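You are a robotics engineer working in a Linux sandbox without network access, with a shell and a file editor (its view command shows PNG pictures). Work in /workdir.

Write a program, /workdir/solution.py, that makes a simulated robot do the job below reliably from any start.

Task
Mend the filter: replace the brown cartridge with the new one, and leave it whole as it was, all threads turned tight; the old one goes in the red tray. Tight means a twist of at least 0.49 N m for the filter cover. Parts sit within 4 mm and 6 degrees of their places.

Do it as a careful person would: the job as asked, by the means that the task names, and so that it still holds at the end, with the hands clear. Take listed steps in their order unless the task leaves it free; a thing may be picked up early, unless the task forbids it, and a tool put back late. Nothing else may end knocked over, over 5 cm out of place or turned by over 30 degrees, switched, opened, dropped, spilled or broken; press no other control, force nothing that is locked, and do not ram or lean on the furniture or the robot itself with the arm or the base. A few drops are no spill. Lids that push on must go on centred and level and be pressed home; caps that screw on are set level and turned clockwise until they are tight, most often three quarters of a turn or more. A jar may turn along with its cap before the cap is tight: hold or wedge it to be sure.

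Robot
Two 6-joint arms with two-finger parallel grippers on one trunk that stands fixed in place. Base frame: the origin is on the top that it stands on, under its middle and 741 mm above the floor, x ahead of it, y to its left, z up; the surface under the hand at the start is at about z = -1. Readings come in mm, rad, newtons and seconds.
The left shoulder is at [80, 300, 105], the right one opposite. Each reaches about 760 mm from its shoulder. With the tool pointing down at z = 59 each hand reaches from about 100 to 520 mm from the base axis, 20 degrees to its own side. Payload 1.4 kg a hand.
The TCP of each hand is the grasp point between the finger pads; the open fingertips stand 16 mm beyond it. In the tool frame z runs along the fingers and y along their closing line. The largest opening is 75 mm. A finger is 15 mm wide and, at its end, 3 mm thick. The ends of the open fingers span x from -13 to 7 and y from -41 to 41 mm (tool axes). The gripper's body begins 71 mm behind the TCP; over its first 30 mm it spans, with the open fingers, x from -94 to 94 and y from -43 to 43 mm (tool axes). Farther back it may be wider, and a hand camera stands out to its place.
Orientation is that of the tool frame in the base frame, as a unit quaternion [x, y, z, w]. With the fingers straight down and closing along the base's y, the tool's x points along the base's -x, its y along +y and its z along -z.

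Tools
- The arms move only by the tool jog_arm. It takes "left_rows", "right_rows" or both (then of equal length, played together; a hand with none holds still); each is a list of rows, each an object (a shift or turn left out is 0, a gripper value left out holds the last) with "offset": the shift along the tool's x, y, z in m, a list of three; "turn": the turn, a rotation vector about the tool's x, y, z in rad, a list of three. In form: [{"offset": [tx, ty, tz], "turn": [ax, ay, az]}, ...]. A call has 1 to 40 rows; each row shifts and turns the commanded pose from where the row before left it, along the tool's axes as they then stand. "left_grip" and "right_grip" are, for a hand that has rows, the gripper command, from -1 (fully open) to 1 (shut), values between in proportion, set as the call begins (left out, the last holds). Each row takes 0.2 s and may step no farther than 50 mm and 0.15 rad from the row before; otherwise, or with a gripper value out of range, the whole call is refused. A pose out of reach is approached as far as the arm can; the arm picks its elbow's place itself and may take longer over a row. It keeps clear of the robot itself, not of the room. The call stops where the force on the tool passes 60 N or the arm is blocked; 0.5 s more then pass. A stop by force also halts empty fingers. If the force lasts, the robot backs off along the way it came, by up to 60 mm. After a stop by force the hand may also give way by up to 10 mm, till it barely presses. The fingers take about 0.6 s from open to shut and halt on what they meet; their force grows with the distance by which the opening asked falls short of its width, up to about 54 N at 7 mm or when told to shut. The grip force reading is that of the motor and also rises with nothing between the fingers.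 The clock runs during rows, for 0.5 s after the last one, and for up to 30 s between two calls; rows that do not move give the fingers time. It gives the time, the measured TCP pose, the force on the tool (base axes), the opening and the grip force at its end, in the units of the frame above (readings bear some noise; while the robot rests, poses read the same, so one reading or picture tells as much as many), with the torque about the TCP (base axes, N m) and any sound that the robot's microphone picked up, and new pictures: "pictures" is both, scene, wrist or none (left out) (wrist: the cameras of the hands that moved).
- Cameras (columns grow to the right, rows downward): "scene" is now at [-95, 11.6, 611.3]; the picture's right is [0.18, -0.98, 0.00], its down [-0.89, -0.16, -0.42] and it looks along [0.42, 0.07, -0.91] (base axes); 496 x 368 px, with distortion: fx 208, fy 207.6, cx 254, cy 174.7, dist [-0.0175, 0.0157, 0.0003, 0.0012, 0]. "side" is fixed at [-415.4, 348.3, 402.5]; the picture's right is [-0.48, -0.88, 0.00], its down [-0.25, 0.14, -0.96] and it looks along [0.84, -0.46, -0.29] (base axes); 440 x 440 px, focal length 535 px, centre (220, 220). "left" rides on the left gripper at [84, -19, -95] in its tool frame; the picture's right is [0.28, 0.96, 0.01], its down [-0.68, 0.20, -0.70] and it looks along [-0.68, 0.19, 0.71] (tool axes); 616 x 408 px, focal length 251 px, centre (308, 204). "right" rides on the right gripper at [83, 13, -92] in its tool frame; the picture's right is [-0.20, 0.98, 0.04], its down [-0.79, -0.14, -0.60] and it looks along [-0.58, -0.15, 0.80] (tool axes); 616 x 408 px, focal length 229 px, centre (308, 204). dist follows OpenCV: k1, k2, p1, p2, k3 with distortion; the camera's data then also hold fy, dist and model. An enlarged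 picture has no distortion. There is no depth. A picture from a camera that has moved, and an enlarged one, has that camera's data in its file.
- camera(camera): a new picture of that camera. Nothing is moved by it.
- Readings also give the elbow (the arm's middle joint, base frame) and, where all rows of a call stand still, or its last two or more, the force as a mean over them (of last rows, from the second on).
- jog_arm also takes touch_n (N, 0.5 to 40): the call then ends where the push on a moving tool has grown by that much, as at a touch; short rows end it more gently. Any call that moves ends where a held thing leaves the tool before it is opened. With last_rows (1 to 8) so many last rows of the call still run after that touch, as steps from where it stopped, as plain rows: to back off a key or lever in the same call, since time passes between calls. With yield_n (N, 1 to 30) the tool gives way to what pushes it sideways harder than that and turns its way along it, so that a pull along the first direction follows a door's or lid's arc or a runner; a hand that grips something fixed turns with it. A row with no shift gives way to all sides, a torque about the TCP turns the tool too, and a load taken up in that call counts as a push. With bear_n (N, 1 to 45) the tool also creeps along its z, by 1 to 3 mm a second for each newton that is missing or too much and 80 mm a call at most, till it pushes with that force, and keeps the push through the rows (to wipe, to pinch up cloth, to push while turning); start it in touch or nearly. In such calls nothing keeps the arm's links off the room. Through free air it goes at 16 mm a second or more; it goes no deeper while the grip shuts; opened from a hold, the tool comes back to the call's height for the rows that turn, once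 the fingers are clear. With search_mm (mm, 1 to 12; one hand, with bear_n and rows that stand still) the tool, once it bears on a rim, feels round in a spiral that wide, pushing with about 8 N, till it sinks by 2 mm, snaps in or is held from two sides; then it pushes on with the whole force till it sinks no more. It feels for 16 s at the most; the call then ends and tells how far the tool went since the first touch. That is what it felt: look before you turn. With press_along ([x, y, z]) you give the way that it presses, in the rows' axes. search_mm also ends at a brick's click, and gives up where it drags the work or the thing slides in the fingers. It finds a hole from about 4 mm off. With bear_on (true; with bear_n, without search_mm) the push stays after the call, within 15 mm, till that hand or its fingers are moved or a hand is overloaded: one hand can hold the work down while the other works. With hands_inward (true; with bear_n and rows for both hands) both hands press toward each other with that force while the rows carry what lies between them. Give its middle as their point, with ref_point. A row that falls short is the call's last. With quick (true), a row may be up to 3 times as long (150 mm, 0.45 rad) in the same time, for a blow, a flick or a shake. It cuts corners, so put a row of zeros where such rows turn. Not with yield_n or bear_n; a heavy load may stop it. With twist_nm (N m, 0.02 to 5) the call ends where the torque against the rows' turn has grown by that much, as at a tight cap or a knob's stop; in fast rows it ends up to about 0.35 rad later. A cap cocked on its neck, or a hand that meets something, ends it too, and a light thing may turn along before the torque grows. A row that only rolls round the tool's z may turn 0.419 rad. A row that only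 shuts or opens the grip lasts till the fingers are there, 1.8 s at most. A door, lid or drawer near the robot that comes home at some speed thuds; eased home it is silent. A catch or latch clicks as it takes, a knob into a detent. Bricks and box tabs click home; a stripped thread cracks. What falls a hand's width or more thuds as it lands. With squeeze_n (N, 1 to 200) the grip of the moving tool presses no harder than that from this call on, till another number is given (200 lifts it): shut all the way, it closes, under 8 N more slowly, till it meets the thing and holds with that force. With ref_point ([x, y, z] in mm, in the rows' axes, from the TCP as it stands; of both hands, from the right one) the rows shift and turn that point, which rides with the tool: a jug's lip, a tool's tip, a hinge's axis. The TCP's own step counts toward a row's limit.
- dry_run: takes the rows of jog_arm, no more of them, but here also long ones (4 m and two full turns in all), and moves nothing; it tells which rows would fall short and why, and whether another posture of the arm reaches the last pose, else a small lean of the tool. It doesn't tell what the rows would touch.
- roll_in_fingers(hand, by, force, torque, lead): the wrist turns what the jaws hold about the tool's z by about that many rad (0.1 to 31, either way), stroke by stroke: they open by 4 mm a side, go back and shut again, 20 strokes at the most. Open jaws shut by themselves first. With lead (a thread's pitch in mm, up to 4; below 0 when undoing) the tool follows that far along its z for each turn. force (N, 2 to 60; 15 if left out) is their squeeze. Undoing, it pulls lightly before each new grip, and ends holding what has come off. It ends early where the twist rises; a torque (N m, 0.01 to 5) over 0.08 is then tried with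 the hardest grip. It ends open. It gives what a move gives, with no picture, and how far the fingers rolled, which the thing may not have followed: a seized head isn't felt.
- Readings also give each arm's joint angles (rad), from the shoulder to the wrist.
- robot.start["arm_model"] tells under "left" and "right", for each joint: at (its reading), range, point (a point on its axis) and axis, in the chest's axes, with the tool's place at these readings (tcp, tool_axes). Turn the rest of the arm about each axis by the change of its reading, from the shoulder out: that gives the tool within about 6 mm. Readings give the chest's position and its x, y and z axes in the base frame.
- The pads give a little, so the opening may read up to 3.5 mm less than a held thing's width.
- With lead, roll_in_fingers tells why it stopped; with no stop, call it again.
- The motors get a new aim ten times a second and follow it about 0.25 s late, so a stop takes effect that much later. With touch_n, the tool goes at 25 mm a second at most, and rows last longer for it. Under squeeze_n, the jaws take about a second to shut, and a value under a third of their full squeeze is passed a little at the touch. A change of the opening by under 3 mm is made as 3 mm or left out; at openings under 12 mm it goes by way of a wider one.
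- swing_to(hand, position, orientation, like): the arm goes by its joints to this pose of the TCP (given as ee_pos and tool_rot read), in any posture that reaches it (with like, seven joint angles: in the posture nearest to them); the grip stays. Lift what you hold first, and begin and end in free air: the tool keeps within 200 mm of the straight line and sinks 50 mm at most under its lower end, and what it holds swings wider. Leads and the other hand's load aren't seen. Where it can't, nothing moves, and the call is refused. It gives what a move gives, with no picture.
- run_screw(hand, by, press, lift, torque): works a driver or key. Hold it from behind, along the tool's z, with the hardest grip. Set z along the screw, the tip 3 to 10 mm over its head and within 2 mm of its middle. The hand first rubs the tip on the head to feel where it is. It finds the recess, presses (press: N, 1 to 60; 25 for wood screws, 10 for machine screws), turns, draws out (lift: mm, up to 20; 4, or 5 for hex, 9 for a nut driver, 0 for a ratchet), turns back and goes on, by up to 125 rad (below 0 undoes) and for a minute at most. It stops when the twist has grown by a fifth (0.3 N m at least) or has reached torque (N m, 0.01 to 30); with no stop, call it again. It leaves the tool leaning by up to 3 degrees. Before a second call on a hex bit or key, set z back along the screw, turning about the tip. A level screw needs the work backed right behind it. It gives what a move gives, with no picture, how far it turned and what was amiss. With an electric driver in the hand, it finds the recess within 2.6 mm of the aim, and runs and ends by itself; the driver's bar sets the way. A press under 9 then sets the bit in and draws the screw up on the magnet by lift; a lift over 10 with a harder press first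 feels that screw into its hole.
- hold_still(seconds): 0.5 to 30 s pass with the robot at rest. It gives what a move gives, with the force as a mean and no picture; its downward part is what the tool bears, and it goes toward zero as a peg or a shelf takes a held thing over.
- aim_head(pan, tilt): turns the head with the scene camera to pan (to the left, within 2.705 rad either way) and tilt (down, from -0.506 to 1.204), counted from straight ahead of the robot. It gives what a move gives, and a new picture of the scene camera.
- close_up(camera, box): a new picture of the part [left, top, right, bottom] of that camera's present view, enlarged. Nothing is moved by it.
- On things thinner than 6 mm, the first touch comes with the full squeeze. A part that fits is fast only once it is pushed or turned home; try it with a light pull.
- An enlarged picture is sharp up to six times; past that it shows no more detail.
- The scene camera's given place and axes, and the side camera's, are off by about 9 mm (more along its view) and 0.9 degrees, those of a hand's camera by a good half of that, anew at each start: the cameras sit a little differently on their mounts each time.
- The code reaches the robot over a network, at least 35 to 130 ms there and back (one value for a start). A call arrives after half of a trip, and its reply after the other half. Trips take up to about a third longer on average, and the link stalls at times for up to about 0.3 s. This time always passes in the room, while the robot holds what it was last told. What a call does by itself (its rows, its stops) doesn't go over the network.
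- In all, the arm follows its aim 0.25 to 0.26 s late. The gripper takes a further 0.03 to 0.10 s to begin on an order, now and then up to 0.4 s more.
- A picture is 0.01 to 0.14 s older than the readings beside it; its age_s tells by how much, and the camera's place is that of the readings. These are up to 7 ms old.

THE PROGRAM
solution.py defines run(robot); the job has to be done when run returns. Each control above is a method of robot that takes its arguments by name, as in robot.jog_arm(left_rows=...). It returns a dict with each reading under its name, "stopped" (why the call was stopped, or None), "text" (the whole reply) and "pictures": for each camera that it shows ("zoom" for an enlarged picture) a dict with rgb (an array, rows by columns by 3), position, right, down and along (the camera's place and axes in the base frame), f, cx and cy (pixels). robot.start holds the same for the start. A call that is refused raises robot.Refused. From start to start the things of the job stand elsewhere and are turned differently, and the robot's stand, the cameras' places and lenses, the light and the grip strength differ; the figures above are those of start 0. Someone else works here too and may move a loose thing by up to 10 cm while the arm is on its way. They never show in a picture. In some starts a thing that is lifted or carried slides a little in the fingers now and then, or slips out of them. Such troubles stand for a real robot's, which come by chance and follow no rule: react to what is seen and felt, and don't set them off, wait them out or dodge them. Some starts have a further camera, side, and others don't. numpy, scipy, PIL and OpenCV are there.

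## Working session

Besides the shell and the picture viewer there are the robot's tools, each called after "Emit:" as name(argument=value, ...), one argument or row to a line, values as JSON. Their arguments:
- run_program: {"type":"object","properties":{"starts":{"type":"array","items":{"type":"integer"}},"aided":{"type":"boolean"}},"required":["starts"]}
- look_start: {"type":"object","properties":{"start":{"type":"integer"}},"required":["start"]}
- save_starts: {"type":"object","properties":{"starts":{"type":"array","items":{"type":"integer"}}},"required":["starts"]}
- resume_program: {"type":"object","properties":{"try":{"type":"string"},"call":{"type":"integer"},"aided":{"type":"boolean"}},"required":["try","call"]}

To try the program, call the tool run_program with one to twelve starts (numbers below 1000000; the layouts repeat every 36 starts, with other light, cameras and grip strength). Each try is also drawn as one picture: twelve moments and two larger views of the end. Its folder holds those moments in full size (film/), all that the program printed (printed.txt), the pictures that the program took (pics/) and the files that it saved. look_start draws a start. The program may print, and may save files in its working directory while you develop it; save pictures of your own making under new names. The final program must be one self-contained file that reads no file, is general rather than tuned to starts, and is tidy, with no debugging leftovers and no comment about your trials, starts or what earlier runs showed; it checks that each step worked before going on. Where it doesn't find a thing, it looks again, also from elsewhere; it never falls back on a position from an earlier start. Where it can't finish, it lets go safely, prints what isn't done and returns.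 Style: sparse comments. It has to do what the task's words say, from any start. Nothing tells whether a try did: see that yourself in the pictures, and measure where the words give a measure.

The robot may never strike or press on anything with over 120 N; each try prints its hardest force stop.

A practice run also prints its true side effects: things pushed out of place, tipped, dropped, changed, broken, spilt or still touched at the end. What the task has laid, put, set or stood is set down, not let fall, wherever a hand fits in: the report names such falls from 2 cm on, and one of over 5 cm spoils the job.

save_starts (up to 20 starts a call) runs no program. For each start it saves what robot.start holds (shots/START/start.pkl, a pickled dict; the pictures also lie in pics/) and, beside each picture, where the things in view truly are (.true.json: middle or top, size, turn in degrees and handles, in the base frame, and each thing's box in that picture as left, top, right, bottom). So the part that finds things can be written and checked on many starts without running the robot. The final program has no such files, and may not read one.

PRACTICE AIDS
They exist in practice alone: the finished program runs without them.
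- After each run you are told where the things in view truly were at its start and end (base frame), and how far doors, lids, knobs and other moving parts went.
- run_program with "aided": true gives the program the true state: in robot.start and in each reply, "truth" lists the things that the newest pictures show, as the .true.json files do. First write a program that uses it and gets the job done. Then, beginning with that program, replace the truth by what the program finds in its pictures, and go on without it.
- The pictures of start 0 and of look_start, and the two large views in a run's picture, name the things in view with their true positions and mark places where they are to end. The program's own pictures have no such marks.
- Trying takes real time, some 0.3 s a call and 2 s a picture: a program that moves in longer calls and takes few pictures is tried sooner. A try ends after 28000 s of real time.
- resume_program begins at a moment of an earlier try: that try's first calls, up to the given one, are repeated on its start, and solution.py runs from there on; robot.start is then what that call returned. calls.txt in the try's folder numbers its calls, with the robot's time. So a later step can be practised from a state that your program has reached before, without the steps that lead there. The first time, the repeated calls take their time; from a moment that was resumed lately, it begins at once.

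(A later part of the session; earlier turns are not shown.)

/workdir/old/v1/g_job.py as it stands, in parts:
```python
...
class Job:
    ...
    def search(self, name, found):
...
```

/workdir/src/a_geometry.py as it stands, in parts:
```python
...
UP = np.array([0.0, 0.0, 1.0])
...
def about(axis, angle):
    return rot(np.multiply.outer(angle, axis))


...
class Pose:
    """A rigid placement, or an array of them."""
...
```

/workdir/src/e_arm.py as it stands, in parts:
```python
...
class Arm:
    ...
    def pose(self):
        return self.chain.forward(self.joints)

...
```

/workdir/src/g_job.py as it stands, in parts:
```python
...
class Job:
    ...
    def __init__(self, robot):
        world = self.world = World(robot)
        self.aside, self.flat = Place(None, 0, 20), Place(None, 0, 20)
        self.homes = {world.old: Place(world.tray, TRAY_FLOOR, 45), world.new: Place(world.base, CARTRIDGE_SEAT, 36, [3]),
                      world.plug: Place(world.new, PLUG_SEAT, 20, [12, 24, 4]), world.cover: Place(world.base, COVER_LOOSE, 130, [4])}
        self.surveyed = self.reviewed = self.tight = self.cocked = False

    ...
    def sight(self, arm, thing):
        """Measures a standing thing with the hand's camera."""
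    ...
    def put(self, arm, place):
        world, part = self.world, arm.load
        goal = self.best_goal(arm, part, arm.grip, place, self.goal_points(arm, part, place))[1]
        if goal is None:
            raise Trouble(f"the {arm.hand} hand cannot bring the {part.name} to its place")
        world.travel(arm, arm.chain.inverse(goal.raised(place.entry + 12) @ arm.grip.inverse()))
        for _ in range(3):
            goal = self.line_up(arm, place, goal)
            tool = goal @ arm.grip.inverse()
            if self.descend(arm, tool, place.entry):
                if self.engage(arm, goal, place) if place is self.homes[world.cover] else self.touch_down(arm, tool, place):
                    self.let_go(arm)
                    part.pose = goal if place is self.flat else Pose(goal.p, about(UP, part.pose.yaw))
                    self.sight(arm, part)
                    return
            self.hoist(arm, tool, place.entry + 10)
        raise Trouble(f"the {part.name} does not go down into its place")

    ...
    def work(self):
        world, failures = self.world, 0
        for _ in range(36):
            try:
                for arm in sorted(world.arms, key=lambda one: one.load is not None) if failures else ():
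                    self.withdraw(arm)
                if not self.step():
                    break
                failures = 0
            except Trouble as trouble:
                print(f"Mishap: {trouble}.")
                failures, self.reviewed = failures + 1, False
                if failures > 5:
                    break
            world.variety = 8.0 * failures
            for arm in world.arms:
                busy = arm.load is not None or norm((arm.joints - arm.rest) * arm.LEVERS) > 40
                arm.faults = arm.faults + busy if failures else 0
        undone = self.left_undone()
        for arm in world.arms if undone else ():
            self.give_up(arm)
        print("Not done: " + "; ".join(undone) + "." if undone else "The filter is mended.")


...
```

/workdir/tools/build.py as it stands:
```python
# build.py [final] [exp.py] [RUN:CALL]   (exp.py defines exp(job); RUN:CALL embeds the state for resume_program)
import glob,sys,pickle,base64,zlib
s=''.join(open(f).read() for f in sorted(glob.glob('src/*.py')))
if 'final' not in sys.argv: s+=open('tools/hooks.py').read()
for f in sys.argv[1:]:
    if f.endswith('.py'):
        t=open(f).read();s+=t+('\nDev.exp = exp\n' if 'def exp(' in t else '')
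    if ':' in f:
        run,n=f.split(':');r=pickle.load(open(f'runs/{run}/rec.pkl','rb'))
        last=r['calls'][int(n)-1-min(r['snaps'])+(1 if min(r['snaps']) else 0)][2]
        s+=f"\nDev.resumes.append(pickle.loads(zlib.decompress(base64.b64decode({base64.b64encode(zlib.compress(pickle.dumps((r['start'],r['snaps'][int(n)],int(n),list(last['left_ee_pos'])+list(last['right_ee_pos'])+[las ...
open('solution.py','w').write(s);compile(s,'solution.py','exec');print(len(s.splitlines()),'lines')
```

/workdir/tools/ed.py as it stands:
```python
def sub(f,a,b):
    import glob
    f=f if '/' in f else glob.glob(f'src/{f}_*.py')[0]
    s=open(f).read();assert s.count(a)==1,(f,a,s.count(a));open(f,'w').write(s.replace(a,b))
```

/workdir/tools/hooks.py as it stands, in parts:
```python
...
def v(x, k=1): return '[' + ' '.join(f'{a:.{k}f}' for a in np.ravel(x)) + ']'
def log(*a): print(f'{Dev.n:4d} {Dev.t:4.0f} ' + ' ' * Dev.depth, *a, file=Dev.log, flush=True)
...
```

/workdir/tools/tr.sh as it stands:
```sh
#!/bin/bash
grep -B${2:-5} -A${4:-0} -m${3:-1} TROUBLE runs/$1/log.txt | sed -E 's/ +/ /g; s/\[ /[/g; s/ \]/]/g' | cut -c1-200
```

```bash
cd /workdir && grep -v "match> \(filter\|leaflet\|red tray\|old\|new\)" runs/036_start191/log.txt | awk '$1+0<560' | grep -v " NO q" | sed -E 's/ +/ /g; s/\[ /[/g; s/ \]/]/g' | cut -c1-175 | head -150
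```

```text
 387 602 review 
 389 605 TROUBLE the cover slipped out of the right hand
 389 605 withdraw left
 391 607 withdraw right
 392 608 review 
 406 608 match> cover scene ok q0.92 L836 d[-0.3 -2.2 0.7][8.1 0.0 5.0] at[286.4 -309.7 43.5] y67 t94.3 T[282 -311 44] y70 t94 
 409 608 carry cover
 409 608 take cover
 409 608 grasp right cover
 410 625 fingers> r 75 -> 74.5 force 0.1 at[303.1 -299.6 307.2] 
 411 627 follow> r[277 -320 135] az19 ln30 e[0.4 -0.2 1.0]0.2 F[0 3 3] Tz-0.09 w74 
 412 627 match> cover right ok q0.87 L568 d[0.1 -1.2 0.1][-0.0 0.0 0.2] at[286.1 -311.4 43.5] y67 t94.3 T[282 -311 44] y70 t94 
 413 630 follow> r[297 -315 84] az19 ln30 e[-1.0 -0.5 -1.4]0.2 F[-1 -2 2] Tz0.14 w74 
 414 630 match> cover right ok q0.80 L618 d[0.7 -3.2 -0.7][-0.0 0.5 -0.1] at[286.8 -314.6 42.9] y70 t93.8 T[283 -313 43] y80 t94 
 415 631 follow> r[297 -317 83] az19 ln30 e[-1.1 0.8 -2.0]0.2 F[-2 3 -3] Tz-0.11 w74 
 416 632 !! MOVED filter cover [283 -313 43] -> [288 -313 44] tilt 94
 416 632 follow> r[303 -318 76] az19 ln31 e[4.8 -0.9 6.4]1.4 F[-1 2 8] Tz-0.12 w75 
 417 634 follow> r[303 -318 76] az19 ln31 e[4.6 -1.0 6.0]1.3 F[-1 -2 10] Tz0.0 w75 
 418 634 follow> r[303 -318 76] az19 ln31 e[4.4 -0.8 5.7]1.2 F[-2 -3 11] Tz0.07 w75 
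 419 636 follow> r[303 -318 75] az19 ln31 e[4.1 -0.6 5.4]1.2 F[0 -3 13] Tz0.11 w75 
 420 637 fingers> r 0 -> 73.8 force 56.2 at[302.7 -318.0 75.0] 
 421 638 follow> r[302 -318 93] az18 ln30 e[-0.6 -0.2 -0.3]0.6 F[-0 -2 -6] Tz0.1 w74 B[286 -315 61] T[286 -314 60] y87 t93 
 422 640 follow> r[302 -318 110] az19 ln31 e[-0.8 0.2 -1.2]0.3 F[1 2 -6] Tz-0.05 w74 B[286 -314 78] T[286 -313 77] y87 t93 
 423 640 match> cover right ok q0.75 L536 d[3.6 0.2 -0.5][-1.4 -0.1 1.5] at[289.5 -314.1 77.2] y69 t93.6 T[286 -313 77] y87 t93 
 423 640 put right
 424 644 follow> r[336 -390 108] az62 ln30 e[-0.5 0.1 0.1]0.5 F[-2 4 -4] Tz-0.05 w74 B[329 -400 75] T[327 -399 75] y134 t94 
 424 644 line_up right
 425 644 match> cover right ok q0.64 L460 d[0.1 0.4 -0.3][0.3 0.1 0.2] at[330.6 -399.9 74.3] y68 t94.2 T[327 -399 75] y134 t94 
 426 646 follow> r[331 -389 89] az62 ln30 e[-5.5 1.5 -6.7]1.2 F[4 -4 -0] Tz0.07 w74 B[324 -398 56] T[319 -397 57] y137 t93 
 427 647 follow> r[338 -392 99] az60 ln30 e[1.1 -1.9 3.3]0.3 F[-0 0 -4] Tz0.07 w74 B[331 -402 66] T[327 -401 67] y134 t93 
 428 648 follow> r[334 -388 93] az62 ln30 e[-3.0 2.0 -2.6]0.9 F[3 -4 -0] Tz0.02 w74 B[327 -397 60] T[322 -396 61] y134 t94 
 429 649 follow> r[337 -390 95] az60 ln30 e[0.0 0.0 -1.2]0.1 F[0 -1 -5] Tz0.02 w74 B[330 -400 61] T[326 -399 62] y134 t94 
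 429 649 descend right
 430 650 follow> r[335 -389 87] az61 ln30 e[-2.0 1.5 -1.2]0.5 F[-1 -0 0] Tz0.01 w74 B[328 -398 54] T[323 -397 54] y135 t93 
 431 651 follow> r[337 -390 88] az60 ln30 e[0.7 0.1 -0.0]0.2 F[-3 4 -4] Tz-0.03 w74 B[331 -400 55] T[326 -398 56] y134 t94 
 431 651 descend> True 
 431 651 touch_down right
 432 653 follow> r[334 -389 75] az62 ln30 e[-2.5 1.1 0.5]1.0 F[1 -1 5] Tz0.01 w74 B[327 -398 42] T[323 -397 43] y135 t94 
 433 654 follow> r[334 -389 75] az62 ln30 e[-2.4 1.1 3.6]0.9 F[2 -4 8] Tz0.04 w73 B[327 -398 42] T[323 -397 43] y135 t94 
 433 654 touch_down> True 
 436 658 fingers> r 83 -> 74.9 force 0.5 at[333.9 -389.9 75.3] 
 437 659 follow> r[333 -390 76] az62 ln31 e[-0.6 0.3 -2.7]0.1 F[-0 1 -3] Tz-0.01 w75 
 438 660 fingers> r 75 -> 74.9 force 0.3 at[333.3 -389.6 75.6] 
 439 662 !! MOVED filter cover [323 -397 43] -> [349 -421 44] tilt 94
 439 662 follow> r[321 -409 135] az63 ln31 e[-1.1 0.8 -4.3]0.8 F[-3 4 -2] Tz-0.03 w75 
 440 662 TROUBLE the cover is not where it was
 440 662 withdraw left
 441 664 withdraw right
 443 669 follow> r[298 -301 293] az-0 ln54 e[-1.7 -1.4 -6.5]0.9 F[1 -3 3] Tz0.13 w75 
 443 669 review 
 457 669 match> cover scene ok q0.87 L528 d[-6.5 5.1 -0.9][-61.8 -96.7 -11.3] at[355.6 -422.4 41.8] y-37 t94.0 T[350 -422 44] y143 t94 
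 460 669 carry cover
 460 669 take cover
 460 669 grasp right cover
 461 689 follow> r[281 -490 103] az17 ln38 e[-1.2 -0.7 -3.0]0.5 F[0 0 2] Tz0.04 w75 
 462 689 match> cover right ok q0.99 L326 d[-1.7 -2.9 0.3][-0.8 -1.1 -0.0] at[353.8 -425.3 42.1] y-37 t94.0 T[350 -422 44] y143 t94 
 463 691 !! MOVED filter cover [350 -422 44] -> [354 -424 44] tilt 94
 463 691 follow> r[306 -483 60] az16 ln38 e[-0.7 1.3 -0.7]0.6 F[-1 -1 2] Tz0.03 w75 
 464 691 match> cover right ok q0.97 L224 d[3.3 -2.3 0.9][1.4 1.8 -0.1] at[357.2 -427.6 43.0] y-37 t94.1 T[355 -425 44] y143 t94 
 465 693 !! MOVED filter cover [355 -425 44] -> [369 -436 44] tilt 94
 465 693 follow> r[310 -488 61] az16 ln37 e[-0.0 -0.5 -0.1]0.5 F[-3 4 -1] Tz0.05 w75 
 466 694 !! MOVED filter cover [369 -436 44] -> [378 -442 43] tilt 93
 466 694 follow> r[310 -487 46] az17 ln37 e[0.0 0.3 -0.7]0.3 F[1 0 3] Tz-0.05 w75 
 467 696 !! MOVED filter cover [378 -442 43] -> [379 -422 51] tilt 102
 467 696 fingers> r 0 -> 15.5 force 57.0 at[321.8 -487.8 59.4] 
 467 696 TROUBLE the right hand did not get hold of the cover
 467 696 withdraw left
 468 697 withdraw right
 472 701 !! MOVED filter cover [379 -422 51] -> [373 -419 44] tilt 94
 472 701 fingers> r 48 -> 47.5 force 0.1 at[322.7 -487.7 60.9] 
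 473 703 !! MOVED filter cover [373 -419 44] -> [345 -403 44] tilt 94
 473 703 follow> r[293 -495 117] az17 ln43 e[0.5 1.0 -1.9]1.0 F[1 -0 -3] Tz-0.06 w48 
 474 709 follow> r[301 -300 300] az0 ln55 e[0.7 0.1 -0.3]0.2 F[1 -2 -3] Tz0.02 w48 
 474 709 review 
 480 709 match> cover scene ok q0.77 L490 d[-6.8 23.7 -3.9][-4.9 -7.7 5.2] at[350.4 -403.9 39.2] y-32 t94.1 T[342 -401 44] y151 t94 
 483 709 carry cover
 483 709 take cover
 483 709 grasp right cover
 484 713 fingers> r 75 -> 74.5 force 0.0 at[300.8 -299.7 299.7] 
 485 718 follow> r[282 -462 104] az-3 ln36 e[-0.3 0.5 -1.0]0.3 F[1 0 2] Tz0.01 w74 
 486 718 match> cover right ok q0.87 L210 d[-3.6 -3.0 0.4][-71.4 -125.2 -10.5] at[346.8 -406.9 39.6] y150 t94.1 T[342 -401 44] y151 t94 
 486 718 TROUBLE the cover is not turned as it seemed
 486 718 withdraw left
 487 720 withdraw right
 489 728 follow> r[301 -299 300] az-0 ln55 e[0.7 0.8 0.5]0.2 F[2 -3 -3] Tz0.02 w74 
 489 728 review 
 495 728 match> cover scene ok q0.87 L556 d[1.4 4.6 2.1][-0.5 -0.7 0.2] at[348.1 -402.2 41.7] y150 t94.0 T[342 -401 44] y151 t94 
 498 728 carry cover
 498 728 take cover
 498 728 grasp right cover
 499 735 follow> r[303 -488 110] az63 ln29 e[1.6 -0.7 -0.1]0.3 F[-3 5 -1] Tz0.09 w74 
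 500 735 match> cover right ok q1.00 L332 d[-3.8 -0.3 0.0][0.2 0.2 0.1] at[344.3 -402.5 41.7] y151 t94.1 T[342 -401 44] y151 t94 
 501 737 follow> r[308 -468 61] az64 ln29 e[0.8 -0.0 0.2]0.4 F[-1 0 1] Tz0.09 w74 
 502 737 match> cover right ok q0.98 L228 d[2.6 -2.1 1.1][1.7 2.3 0.0] at[347.0 -404.6 42.8] y151 t94.5 T[345 -403 44] y151 t94 
 503 739 !! MOVED filter cover [345 -403 44] -> [349 -405 43] tilt 94
 503 739 follow> r[311 -470 62] az69 ln30 e[0.6 0.7 0.2]0.1 F[-4 3 -1] Tz0.06 w74 
 504 740 !! MOVED filter cover [349 -405 43] -> [371 -417 44] tilt 94
 504 740 follow> r[311 -470 45] az69 ln30 e[0.6 0.7 -1.8]0.2 F[1 0 2] Tz-0.02 w74 
 505 742 !! MOVED filter cover [371 -417 44] -> [376 -415 43] tilt 94
 505 742 fingers> r 0 -> 19.4 force 56.8 at[311.1 -471.5 43.6] 
 505 742 TROUBLE the right hand did not get hold of the cover
 505 742 withdraw left
 506 743 withdraw right
 510 747 fingers> r 51 -> 51.5 force 0.0 at[312.0 -470.7 43.8] 
 511 749 follow> r[304 -492 108] az69 ln30 e[0.5 -0.7 -0.0]0.4 F[1 2 -2] Tz-0.12 w52 
 512 756 follow> r[298 -301 300] az-0 ln55 e[-2.1 -0.7 -0.3]0.2 F[1 -2 3] Tz0.03 w52 
 512 756 review 
 526 756 match> cover scene ok q0.94 L618 d[-5.9 5.8 1.9][-10.4 -8.3 -5.9] at[379.7 -413.6 44.6] y-38 t94.3 T[376 -414 44] y142 t94 
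 529 756 carry cover
 529 756 take cover
 529 756 grasp right cover
 530 775 follow> r[301 -453 118] az-5 ln21 e[-1.2 -0.8 0.7]0.3 F[-0 0 3] Tz0.04 w52 
 531 775 match> cover right ok q0.82 L198 d[0.6 -3.4 -0.6][0.8 0.1 0.2] at[380.4 -417.0 44.0] y-35 t94.7 T[376 -414 44] y142 t94 
 532 777 follow> r[319 -458 65] az-2 ln21 e[-0.3 -0.9 1.0]0.3 F[-2 -2 3] Tz0.03 w52 
 533 777 match> cover right ok q0.87 L184 d[-0.9 -0.3 -0.2][0.2 0.1 -0.1] at[379.5 -417.3 43.8] y-35 t94.7 T[376 -414 44] y142 t94 
 534 779 follow> r[319 -457 49] az-1 ln21 e[0.7 -0.2 0.2]0.2 F[-1 -1 3] Tz0.06 w52 
 535 780 fingers> r 0 -> 15.5 force 57.0 at[319.2 -457.6 49.1] 
 536 782 follow> r[321 -457 68] az-3 ln21 e[2.2 0.1 1.7]0.8 F[0 -1 -5] Tz0.11 w16 B[382 -417 63] T[378 -414 61] y141 t94 
 537 783 follow> r[319 -457 82] az-2 ln21 e[-0.0 0.3 -0.7]0.4 F[1 1 -6] Tz-0.02 w16 B[379 -417 77] T[375 -414 75] y141 t94 
 538 783 match> cover right ok q0.95 L160 d[0.1 -0.6 -1.5][-0.1 0.5 0.1] at[379.3 -417.3 75.5] y-36 t94.1 T[375 -414 75] y141 t94 
 538 783 put right
 540 793 follow> r[382 -172 343] az45 ln79 e[2.7 0.4 9.6]1.8 F[-0 -2 2] Tz0.09 w16 B[393 -164 272] T[386 -163 270] y-135 t2 
 540 793 line_up right
 541 793 match> cover right ok q0.80 L134 d[-0.1 0.1 0.5][0.1 0.1 0.1] at[392.9 -163.5 272.2] y45 t1.7 T[386 -163 270] y-135 t2 
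 542 793 match> cover scene ok q0.90 L736 d[-3.4 1.1 -0.9][0.2 -0.0 -0.0] at[389.4 -162.4 271.3] y45 t1.8 T[386 -163 270] y-135 t2 
 543 796 follow> r[384 -173 325] az45 ln78 e[1.6 0.3 3.0]0.6 F[2 -0 1] Tz0.04 w16 B[391 -164 253] T[387 -165 251] y-135 t1 
 544 796 follow> r[383 -174 323] az45 ln77 e[0.5 -1.0 1.2]0.2 F[2 2 0] Tz-0.07 w16 B[389 -165 251] T[386 -166 250] y-135 t0 
 545 798 follow> r[382 -174 321] az45 ln77 e[-0.9 -0.7 -0.4]0.1 F[4 -1 2] Tz0.07 w16 B[387 -165 249] T[384 -166 248] y-135 t0 
 546 798 follow> r[383 -174 322] az45 ln77 e[-0.2 -0.6 0.5]0.2 F[-1 -3 -2] Tz0.1 w16 B[388 -165 250] T[385 -166 249] y-135 t0 
 546 798 descend right
 547 800 follow> r[384 -173 302] az45 ln77 e[1.2 0.4 0.3]0.1 F[2 -3 2] Tz0.1 w16 B[389 -164 231] T[386 -165 229] y-135 t0 
 548 802 follow> r[383 -173 283] az45 ln77 e[0.1 0.3 0.5]0.1 F[4 1 2] Tz-0.01 w16 B[388 -164 211] T[385 -164 210] y-135 t0 
 549 804 follow> r[383 -173 264] az45 ln77 e[0.4 0.3 0.9]0.1 F[4 0 2] Tz-0.07 w16 B[388 -164 192] T[385 -164 190] y-135 t0 
 550 806 follow> r[384 -173 244] az45 ln77 e[1.0 0.4 0.7]0.2 F[4 2 2] Tz-0.06 w16 B[389 -164 172] T[386 -164 170] y-135 t0 
 551 807 follow> r[384 -173 227] az45 ln78 e[1.3 0.6 3.2]0.6 F[2 1 2] Tz-0.06 w16 B[390 -164 155] T[387 -164 153] y-135 t1 
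 552 808 follow> r[384 -173 225] az45 ln78 e[0.8 0.7 1.6]0.5 F[4 2 0] Tz-0.08 w16 B[390 -163 153] T[387 -164 152] y-135 t1 
 553 809 follow> r[383 -173 224] az45 ln77 e[0.2 0.6 0.5]0.2 F[4 0 -0] Tz0.01 w16 B[388 -163 152] T[386 -164 151] y-135 t0 
 554 811 follow> r[384 -174 204] az45 ln77 e[1.1 -0.2 0.1]0.2 F[-1 1 2] Tz0.01 w16 B[389 -164 132] T[387 -165 131] y-135 t0 
 554 811 descend> True 
 554 811 engage right
 555 811 match> cover scene ok q0.77 L600 d[1.3 0.2 -0.0][0.1 -0.2 0.2] at[390.7 -164.2 132.0] y45 t0.4 T[387 -165 131] y-135 t0 
 556 812 follow> r[383 -174 201] az45 ln77 e[1.0 -0.3 1.4]0.3 F[4 -1 2] Tz0.06 w16 B[389 -164 129] T[386 -166 128] y-135 t0 
 557 813 follow> r[381 -173 198] az45 ln77 e[-0.7 0.2 -2.0]0.2 F[4 -3 0] Tz0.08 w16 B[388 -164 126] T[384 -165 125] y-135 t0 
 558 814 follow> r[380 -173 197] az45 ln77 e[-1.4 0.2 -3.1]0.4 F[-2 -0 -6] Tz-0.1 w16 B[386 -164 125] T[383 -165 123] y-135 t1 
 559 815 follow> r[381 -173 197] az45 ln77 e[-0.3 0.3 -3.0]0.6 F[-4 2 -5] Tz-0.03 w16 B[387 -164 125] T[383 -165 123] y-135 t1 
 559 815 touch_down right
```

View /workdir/runs/036_start191/film.png

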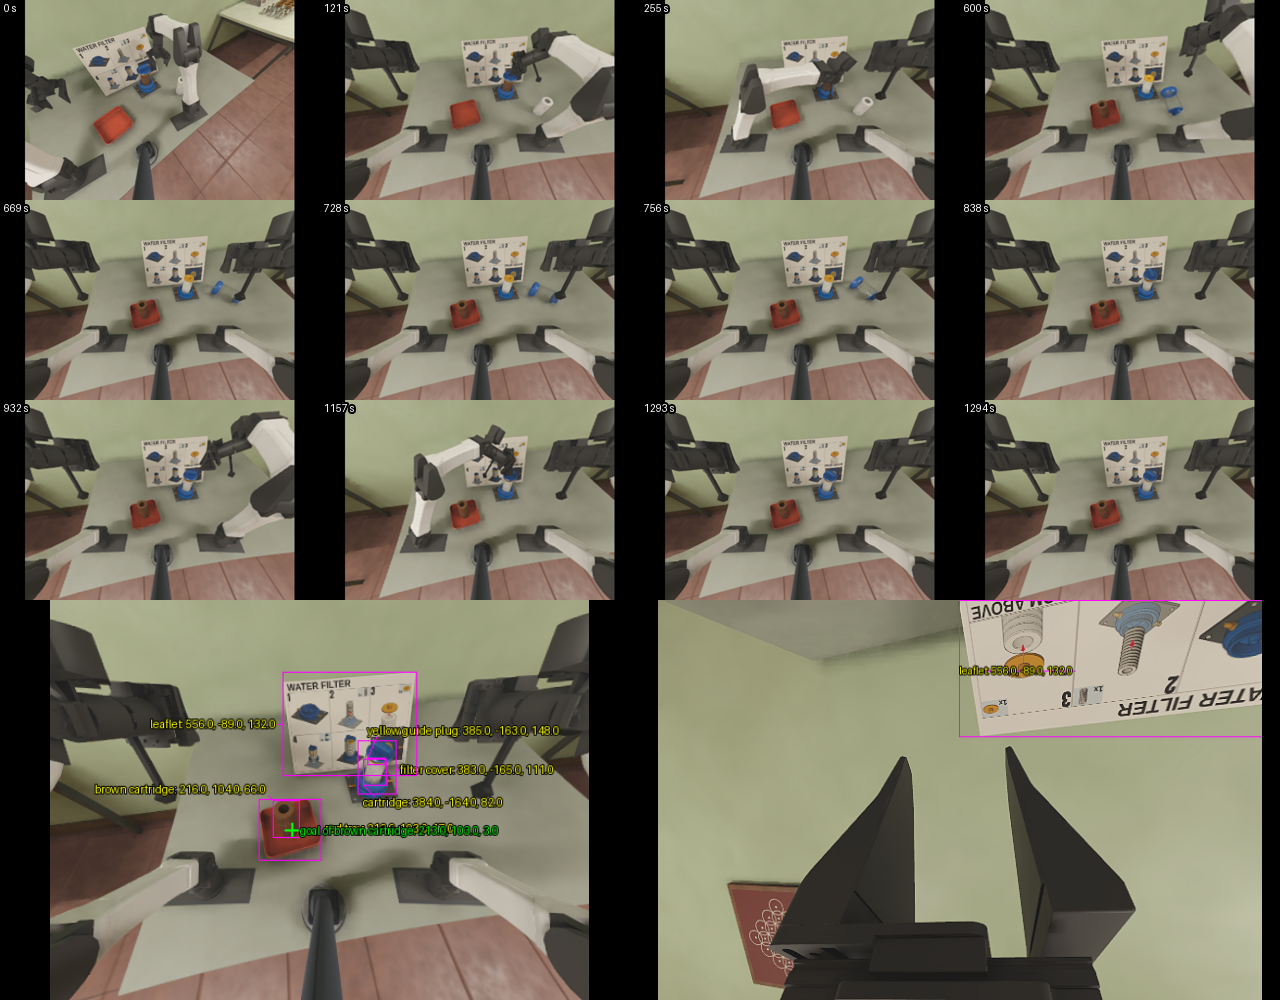

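```bash
cd /workdir && grep -c "torque grew" runs/036_start191/log.txt; grep -B3 -A8 "snug [lr]" runs/036_start191/log.txt | sed -E 's/ +/ /g' | cut -c1-160 | tail -14; cat > tmp/p.py <<'E'
exec(open('tools/ed.py').read())
sub('g','''                    part.pose = goal if place is self.flat else Pose(goal.p, about(UP, part.pose.yaw))
                    self.sight(arm, part)
''','''                    if place is not self.flat:
                        part.pose = Pose(goal.p, about(UP, part.pose.yaw))
                        self.sight(arm, part)
''')
sub('g','if failures > 5:','if failures > 7:')
sub('g','world.variety = 8.0 * failures','world.variety = min(8.0 * failures, 32.0)')
E
python3 tmp/p.py; python3 tools/build.py 035_start187:195 035_start188:383 035_start190:417
```

```text
1
 785 1282 TEXT ['stopped in row 20 (right hand): the torque grew by the amount asked; the commanded pose is now the measured one']
 785 1282 follow> r[383 -172 183] az42 ln60 e[2.7 -10.2 1.8]60.2 F[-2 3 0] Tz-0.09 w16 
 785 1282 turn> -97 -> -36.8 T[383 -165 111] y45 t0 
 785 1282 snug right
 787 1284 follow> r[383 -171 183] az42 ln60 e[-0.1 0.5 0.0]1.3 F[6 -2 4] Tz0.79 w16 
 788 1285 follow> r[383 -171 183] az41 ln61 e[-0.1 0.5 0.1]2.6 F[9 -7 3] Tz1.57 w16 
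 788 1285 snug> True 
 791 1288 fingers> r 48 -> 47.9 force 0.0 at[382.8 -171.4 183.3] 
 792 1290 follow> r[353 -197 231] az42 ln61 e[-0.6 0.2 0.8]0.5 F[0 2 -3] Tz-0.11 w48 
 793 1290 match> cover right ok q0.91 L368 d[2.4 -0.7 2.4][-0.1 -0.2 1.5] at[390.8 -165.7 109.4] y-136 t0.2 T[383 -165 111] y45 t0 
 793 1290 review 
 794 1293 follow> r[300 -300 303] az0 ln55 e[-0.5 0.3 2.5]0.4 F[0 2 -3] Tz0.11 w48 
1970 lines
```

Emit:
resume_program(
  try="035_start190",
  call=417,
  aided=true,
)

```text
start 190: the program ran to its end; ended at 1124 s after 304 calls; force stops 0; side effects: none; picture: runs/037_start190/film.png
truly, at the start (base frame, mm): cartridge middle [234.0, -201.0, 55.0], turned 98.0 degrees; yellow guide plug middle [339.0, -43.0, 141.0], turned -99.0 degrees; filter cover middle [339.0, -43.0, 104.0], turned -99.0 degrees; brown cartridge middle [339.0, -43.0, 75.0], turned -99.0 degrees; scrap top [345.0, 238.0, -3.0], turned -97.0 degrees; red tray middle [345.0, 238.0, 10.0], turned -97.0 degrees; leaflet middle [590.0, -169.0, 125.0], turned -116.0 degrees
truly, at the end (base frame, mm): cartridge middle [340.0, -43.0, 75.0], turned 112.0 degrees; yellow guide plug middle [338.0, -44.0, 143.0], turned -105.0 degrees; filter cover middle [339.0, -43.0, 104.0], turned 157.0 degrees; brown cartridge middle [355.0, 233.0, 59.0], turned -39.0 degrees; scrap top [345.0, 238.0, -3.0], turned -97.0 degrees; red tray middle [345.0, 238.0, 10.0], turned -97.0 degrees; leaflet middle [590.0, -169.0, 125.0], turned -116.0 degrees
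Mishap: the cover slipped out of the left hand.
Mishap: the right hand did not get hold of the cover.
Mishap: the cover slipped out of the right hand.
The filter is mended.
```

Emit:
resume_program(
  try="035_start188",
  call=383,
  aided=true,
)

```text
start 188: the program ran to its end; ended at 1102 s after 333 calls; force stops 0; side effects: none; picture: runs/038_start188/film.png
truly, at the start (base frame, mm): cartridge middle [140.0, -164.0, 53.0], turned -89.0 degrees; yellow guide plug middle [338.0, 7.0, 139.0], turned -90.0 degrees; filter cover middle [338.0, 7.0, 102.0], turned -90.0 degrees; brown cartridge middle [338.0, 7.0, 73.0], turned -90.0 degrees; scrap top [355.0, 210.0, -6.0], turned -91.0 degrees; red tray middle [355.0, 210.0, 8.0], turned -91.0 degrees; leaflet middle [606.0, -70.0, 123.0], turned -105.0 degrees
truly, at the end (base frame, mm): cartridge middle [339.0, 7.0, 73.0], turned -44.0 degrees; yellow guide plug middle [339.0, 7.0, 139.0], turned -90.0 degrees; filter cover middle [338.0, 7.0, 102.0], turned 150.0 degrees; brown cartridge middle [358.0, 204.0, 57.0], turned -60.0 degrees; scrap top [355.0, 210.0, -6.0], turned -91.0 degrees; red tray middle [355.0, 210.0, 8.0], turned -91.0 degrees; leaflet middle [606.0, -70.0, 123.0], turned -105.0 degrees
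Mishap: the cover slipped out of the left hand.
Mishap: the cover is not where it was.
The filter is mended.
```

```bash
cd /workdir && grep -n "guide plug" runs/035_start190/log.txt | grep -v "NO q" | tail -12 | sed -E 's/ +/ /g' | cut -c1-170; n=$(grep -n "carry guide plug" runs/035_start190/log.txt | tail -1 | cut -d: -f1); tail -n +$n runs/035_start190/log.txt | grep -A12 -m1 "touch_down [lr]" | sed -E 's/ +/ /g' | cut -c1-170; echo; python3 - <<'E'
import glob,re,collections
n=collections.Counter()
for f in sorted(glob.glob('runs/0[23]*/log.txt')):
    l=open(f).read().splitlines()[-1]
    m=re.findall(r'\| ([a-z ]+) T\[(.*?)\]',l);d={k:[float(x) for x in v.split()] for k,v in m}
    if len(d)>=5 and abs(d['new cartridge'][0]-d['guide plug'][0])<6 and abs(d['new cartridge'][1]-d['guide plug'][1])<6:
        k=d['guide plug'][2]-d['new cartridge'][2];n[k]+=1
        if k>66:print(f[5:17],k,end='; ')
print(n)
E
tools/tr.sh 037_start190 7 3 | tail -18 | cut -c1-170
```

```text
413: 347 549 !! MOVED yellow guide plug [318 -381 6] -> [280 -425 6] tilt 0
415: 348 549 TROUBLE the guide plug is not where it was
424: 365 554 match> guide plug scene ok q0.92 L246 d[0.6 -0.7 0.0][-0.4 -0.4 -0.0] at[298.1 -423.2 5.8] y0 t0.6 T[280 -425 6] y-166 t0 
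425: 366 554 carry guide plug
426: 366 554 take guide plug
427: 366 554 grasp right guide plug
429: 368 559 match> guide plug right ok q0.87 L234 d[-2.1 -2.8 -0.0][-0.7 0.6 -0.0] at[296.0 -426.1 5.8] y-0 t1.1 T[280 -425 6] y-166 t0 
431: 370 561 match> guide plug right ok q0.95 L238 d[0.0 -0.0 -0.4][0.1 0.2 0.0] at[296.0 -426.1 5.4] y-0 t1.1 T[280 -425 6] y-166 t0 
437: 376 569 match> guide plug right ok q0.98 L216 d[-0.4 -0.3 0.1][0.0 0.3 -0.0] at[294.9 -426.0 40.0] y-0 t1.3 T[279 -426 41] y-166 t1 
442: 378 576 match> guide plug right ok q0.92 L200 d[0.6 0.7 -0.1][0.0 -0.2 -0.0] at[357.4 -40.5 183.6] y60 t1.2 T[343 -45 185] y-106 t1 
461: 393 594 match> guide plug right ok q0.94 L254 d[0.1 0.0 2.1][0.7 -0.7 -0.0] at[353.1 -39.7 141.6] y60 t0.9 T[338 -44 143] y-105 t1 
552: 483 662 END | cover T[109 -43 48] y67 t85 | guide plug T[338 -44 143] y-105 t1 | old cartridge T[355 233 59] y-39 t0 | new cartridge T[340 -43 75] y112 t0 | red tray
 382 581 touch_down right
 383 583 follow> r[352 -39 165] az45 ln26 e[-0.8 0.7 5.9]0.9 F[4 4 5] Tz-0.04 w17 B[352 -39 144] T[338 -44 145] y-105 t1 
 384 584 follow> r[352 -40 162] az44 ln26 e[0.0 -1.0 -2.9]0.4 F[3 2 12] Tz-0.07 w17 B[352 -40 141] T[338 -44 143] y-105 t1 
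 385 585 follow> r[351 -42 161] az44 ln25 e[-1.1 -2.5 -4.4]1.0 F[-0 0 17] Tz-0.02 w17 B[351 -42 140] T[338 -44 143] y-105 t1 
 386 587 follow> r[353 -39 164] az45 ln26 e[0.3 -0.2 -1.9]0.1 F[-0 -0 -2] Tz0.01 w17 B[353 -39 142] T[338 -44 143] y-105 t1 
 386 587 touch_down> True 
 389 590 fingers> r 27 -> 27.0 force 0.1 at[352.5 -39.2 163.3] 
 390 590 follow> r[351 -40 165] az44 ln26 e[-1.2 -1.1 -1.5]0.4 F[-5 -5 -4] Tz0.04 w27 
 391 592 fingers> r 49 -> 49.0 force 0.0 at[351.2 -40.6 164.8] 
 392 594 follow> r[337 -55 228] az45 ln25 e[-0.2 -0.4 -1.9]0.4 F[-5 -3 -4] Tz-0.09 w49 
 393 594 match> filter right ok q0.83 L320 d[0.6 -0.2 -0.1][-0.1 0.0 -0.0] at[353.3 -39.2 14.1] y82 t0.1 
 393 594 match> guide plug right ok q0.94 L254 d[0.1 0.0 2.1][0.7 -0.7 -0.0] at[353.1 -39.7 141.6] y60 t0.9 T[338 -44 143] y-105 t1 
 393 594 review 

030_start147 67.0; 035_start190 68.0; 037_start190 68.0; Counter({66.0: 52, 68.0: 2, 67.0: 1})
--
 445 658 match> cover right ok q0.82 L478 d[0.3 3.7 0.6][0.0 0.1 2.0] at[120.6 -34.8 51.5] y-108 t84.6 T[110 -40 49] y69 t85 
 446 660 follow> r[135 -63 83] az75 ln44 e[0.2 -2.1 -2.1]0.7 F[-2 -3 -1] Tz-0.12 w75 
 447 660 follow> r[134 -61 83] az76 ln44 e[-0.1 -0.9 -1.3]0.5 F[-2 -2 -2] Tz-0.1 w75 
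 448 662 follow> r[134 -60 73] az76 ln45 e[-0.1 0.8 3.2]0.9 F[-2 -1 3] Tz-0.02 w75 
 449 663 follow> r[135 -60 71] az75 ln45 e[0.8 0.7 1.4]0.6 F[0 -3 1] Tz0.08 w75 
 450 664 !! MOVED filter cover [111 -35 48] -> [113 -29 49] tilt 85
 450 664 fingers> r 0 -> 66.9 force 50.9 at[137.2 -57.7 74.4] 
 450 664 TROUBLE the right hand did not get hold of the cover
--
 505 739 !! MOVED filter cover [290 -280 36] -> [294 -278 37] tilt 94
 505 739 follow> r[285 -271 65] az73 ln43 e[1.9 2.1 5.0]1.3 F[2 0 4] Tz0.0 w75 
 506 740 follow> r[285 -271 65] az73 ln43 e[1.6 1.8 4.6]1.3 F[2 -0 6] Tz-0.04 w75 
 507 741 follow> r[285 -272 64] az73 ln43 e[1.8 1.7 4.1]1.3 F[1 0 7] Tz-0.04 w75 
 508 742 follow> r[285 -272 64] az73 ln43 e[1.7 1.7 4.1]1.3 F[0 -2 7] Tz-0.02 w75 
 509 743 fingers> r 0 -> 70.7 force 51.1 at[285.0 -270.8 65.7] 
 510 745 TEXT ['stopped in row 5 (right hand): the held thing left the tool; the commanded pose is now the measured one']
 510 745 TROUBLE the cover slipped out of the right hand
```

```bash
cd /workdir && cat > tmp/t4.py <<'E'
import glob,re,sys
for f in sorted(glob.glob(f'runs/{sys.argv[1]}*/log.txt')):
    L=open(f).read().splitlines()
    k=[i for i,l in enumerate(L) if 'carry guide plug' in l]
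    if len(k)<2: continue
    m=re.findall(r'\| ([a-z ]+) T\[(.*?)\]',L[-1]);d={a:[float(x) for x in v.split()] for a,v in m}
    if 'new cartridge' not in d: continue
    try:
        a=next(i for i in range(k[-1],len(L)) if 'touch_down ' in L[i]);b=next(i for i in range(a,len(L)) if 'touch_down>' in L[i])
        R=[re.search(r'> (.).*ln(\d+).*F\[\S+ \S+ (\S+)\].*T\[\S+ \S+ (\S+)\]',l).groups() for l in L[a+1:b] if 'follow' in l][-int(sys.argv[2]):]
    except Exception: continue
    z=d['new cartridge'][2]+66
    if abs(float(R[-1][3])-z)<8 and float(R[0][3])>z: print(f[5:8]+':'+f.split('start')[1].split('/')[0],R[0][0]+R[0][1],' '.join(f'{r[2]}N{float(r[3])-z:+.0f}' for r in R),end=' | ')
E
python3 tmp/t4.py '0[23]' 4
```

```text
023:73 r36 4N+3 11N+0 18N+0 3N+0 | 023:74 r36 5N+3 12N+0 18N+0 2N+0 | 023:76 r36 5N+3 13N+0 16N+0 -0N+0 | 023:79 r36 5N+3 12N+1 16N+0 -5N+0 | 023:80 l36 5N+4 13N+0 17N+0 0N+0 | 023:83 r36 4N+2 12N+0 16N+0 -1N+0 | 023:88 r37 6N+4 11N+0 15N+0 -2N+0 | 023:90 r36 4N+4 13N+0 19N+0 0N+0 | 024:110 r36 4N+1 12N+0 18N+0 1N+0 | 024:111 l36 4N+2 12N+0 17N+0 -1N+0 | 024:112 r36 5N+4 13N+1 16N+1 -3N+1 | 024:121 r36 6N+4 11N+2 19N+0 0N+0 | 024:127 r36 5N+4 13N+1 16N+0 -1N+0 | 024:83 r37 4N+2 13N+0 19N+0 1N+0 | 030:144 r37 4N+4 12N+1 16N+1 -2N+0 | 030:146 r36 4N+3 10N+1 18N+0 7N+0 | 030:147 r37 6N+4 12N+1 16N+1 -1N+1 | 030:148 r36 4N+2 11N+1 17N+0 -1N+0 | 030:149 r36 4N+1 12N+0 18N+0 -3N+0 | 030:150 r36 5N+4 11N+0 18N+0 0N+0 | 030:151 r36 5N+3 12N+1 17N+0 2N+0 | 030:152 l37 5N+4 11N+0 18N+0 -2N+0 | 030:153 r36 6N+3 12N+1 15N+0 -2N+0 | 031:156 r36 2N+1 13N+1 20N+0 1N+0 | 031:159 l35 3N+2 11N+0 18N+0 -1N+0 | 031:162 l36 4N+3 13N+0 22N+0 1N+0 | 031:163 r37 5N+4 14N+1 18N+0 -1N+0 | 031:180 r34 4N+2 13N+0 17N+0 -2N+0 | 033:157 l35 4N+3 12N+0 19N+0 -0N+0 | 034:121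 l35 4N+4 10N+2 20N+0 -2N+0 | 035:181 r36 2N+2 11N+0 14N+0 3N+0 | 035:182 r36 5N+3 12N+1 18N+0 -3N+0 | 035:183 r37 4N+4 12N+0 18N+0 -1N+0 | 035:187 r36 4N+2 10N+0 15N+0 -1N+0 | 035:188 l37 4N+4 12N+1 19N+0 -1N+0 | 035:190 r26 5N+4 12N+2 17N+2 -2N+2 | 035:191 r36 4N+4 14N+0 18N+0 -2N+0 | 035:192 r36 4N+4 12N+1 18N+0 -3N+0 | 
```

```bash
cd /workdir && sed -i 's/\[12, 24, 4\]/[12, 22, 32, 4]/' src/g_job.py && python3 tools/build.py
```

```text
1964 lines
```

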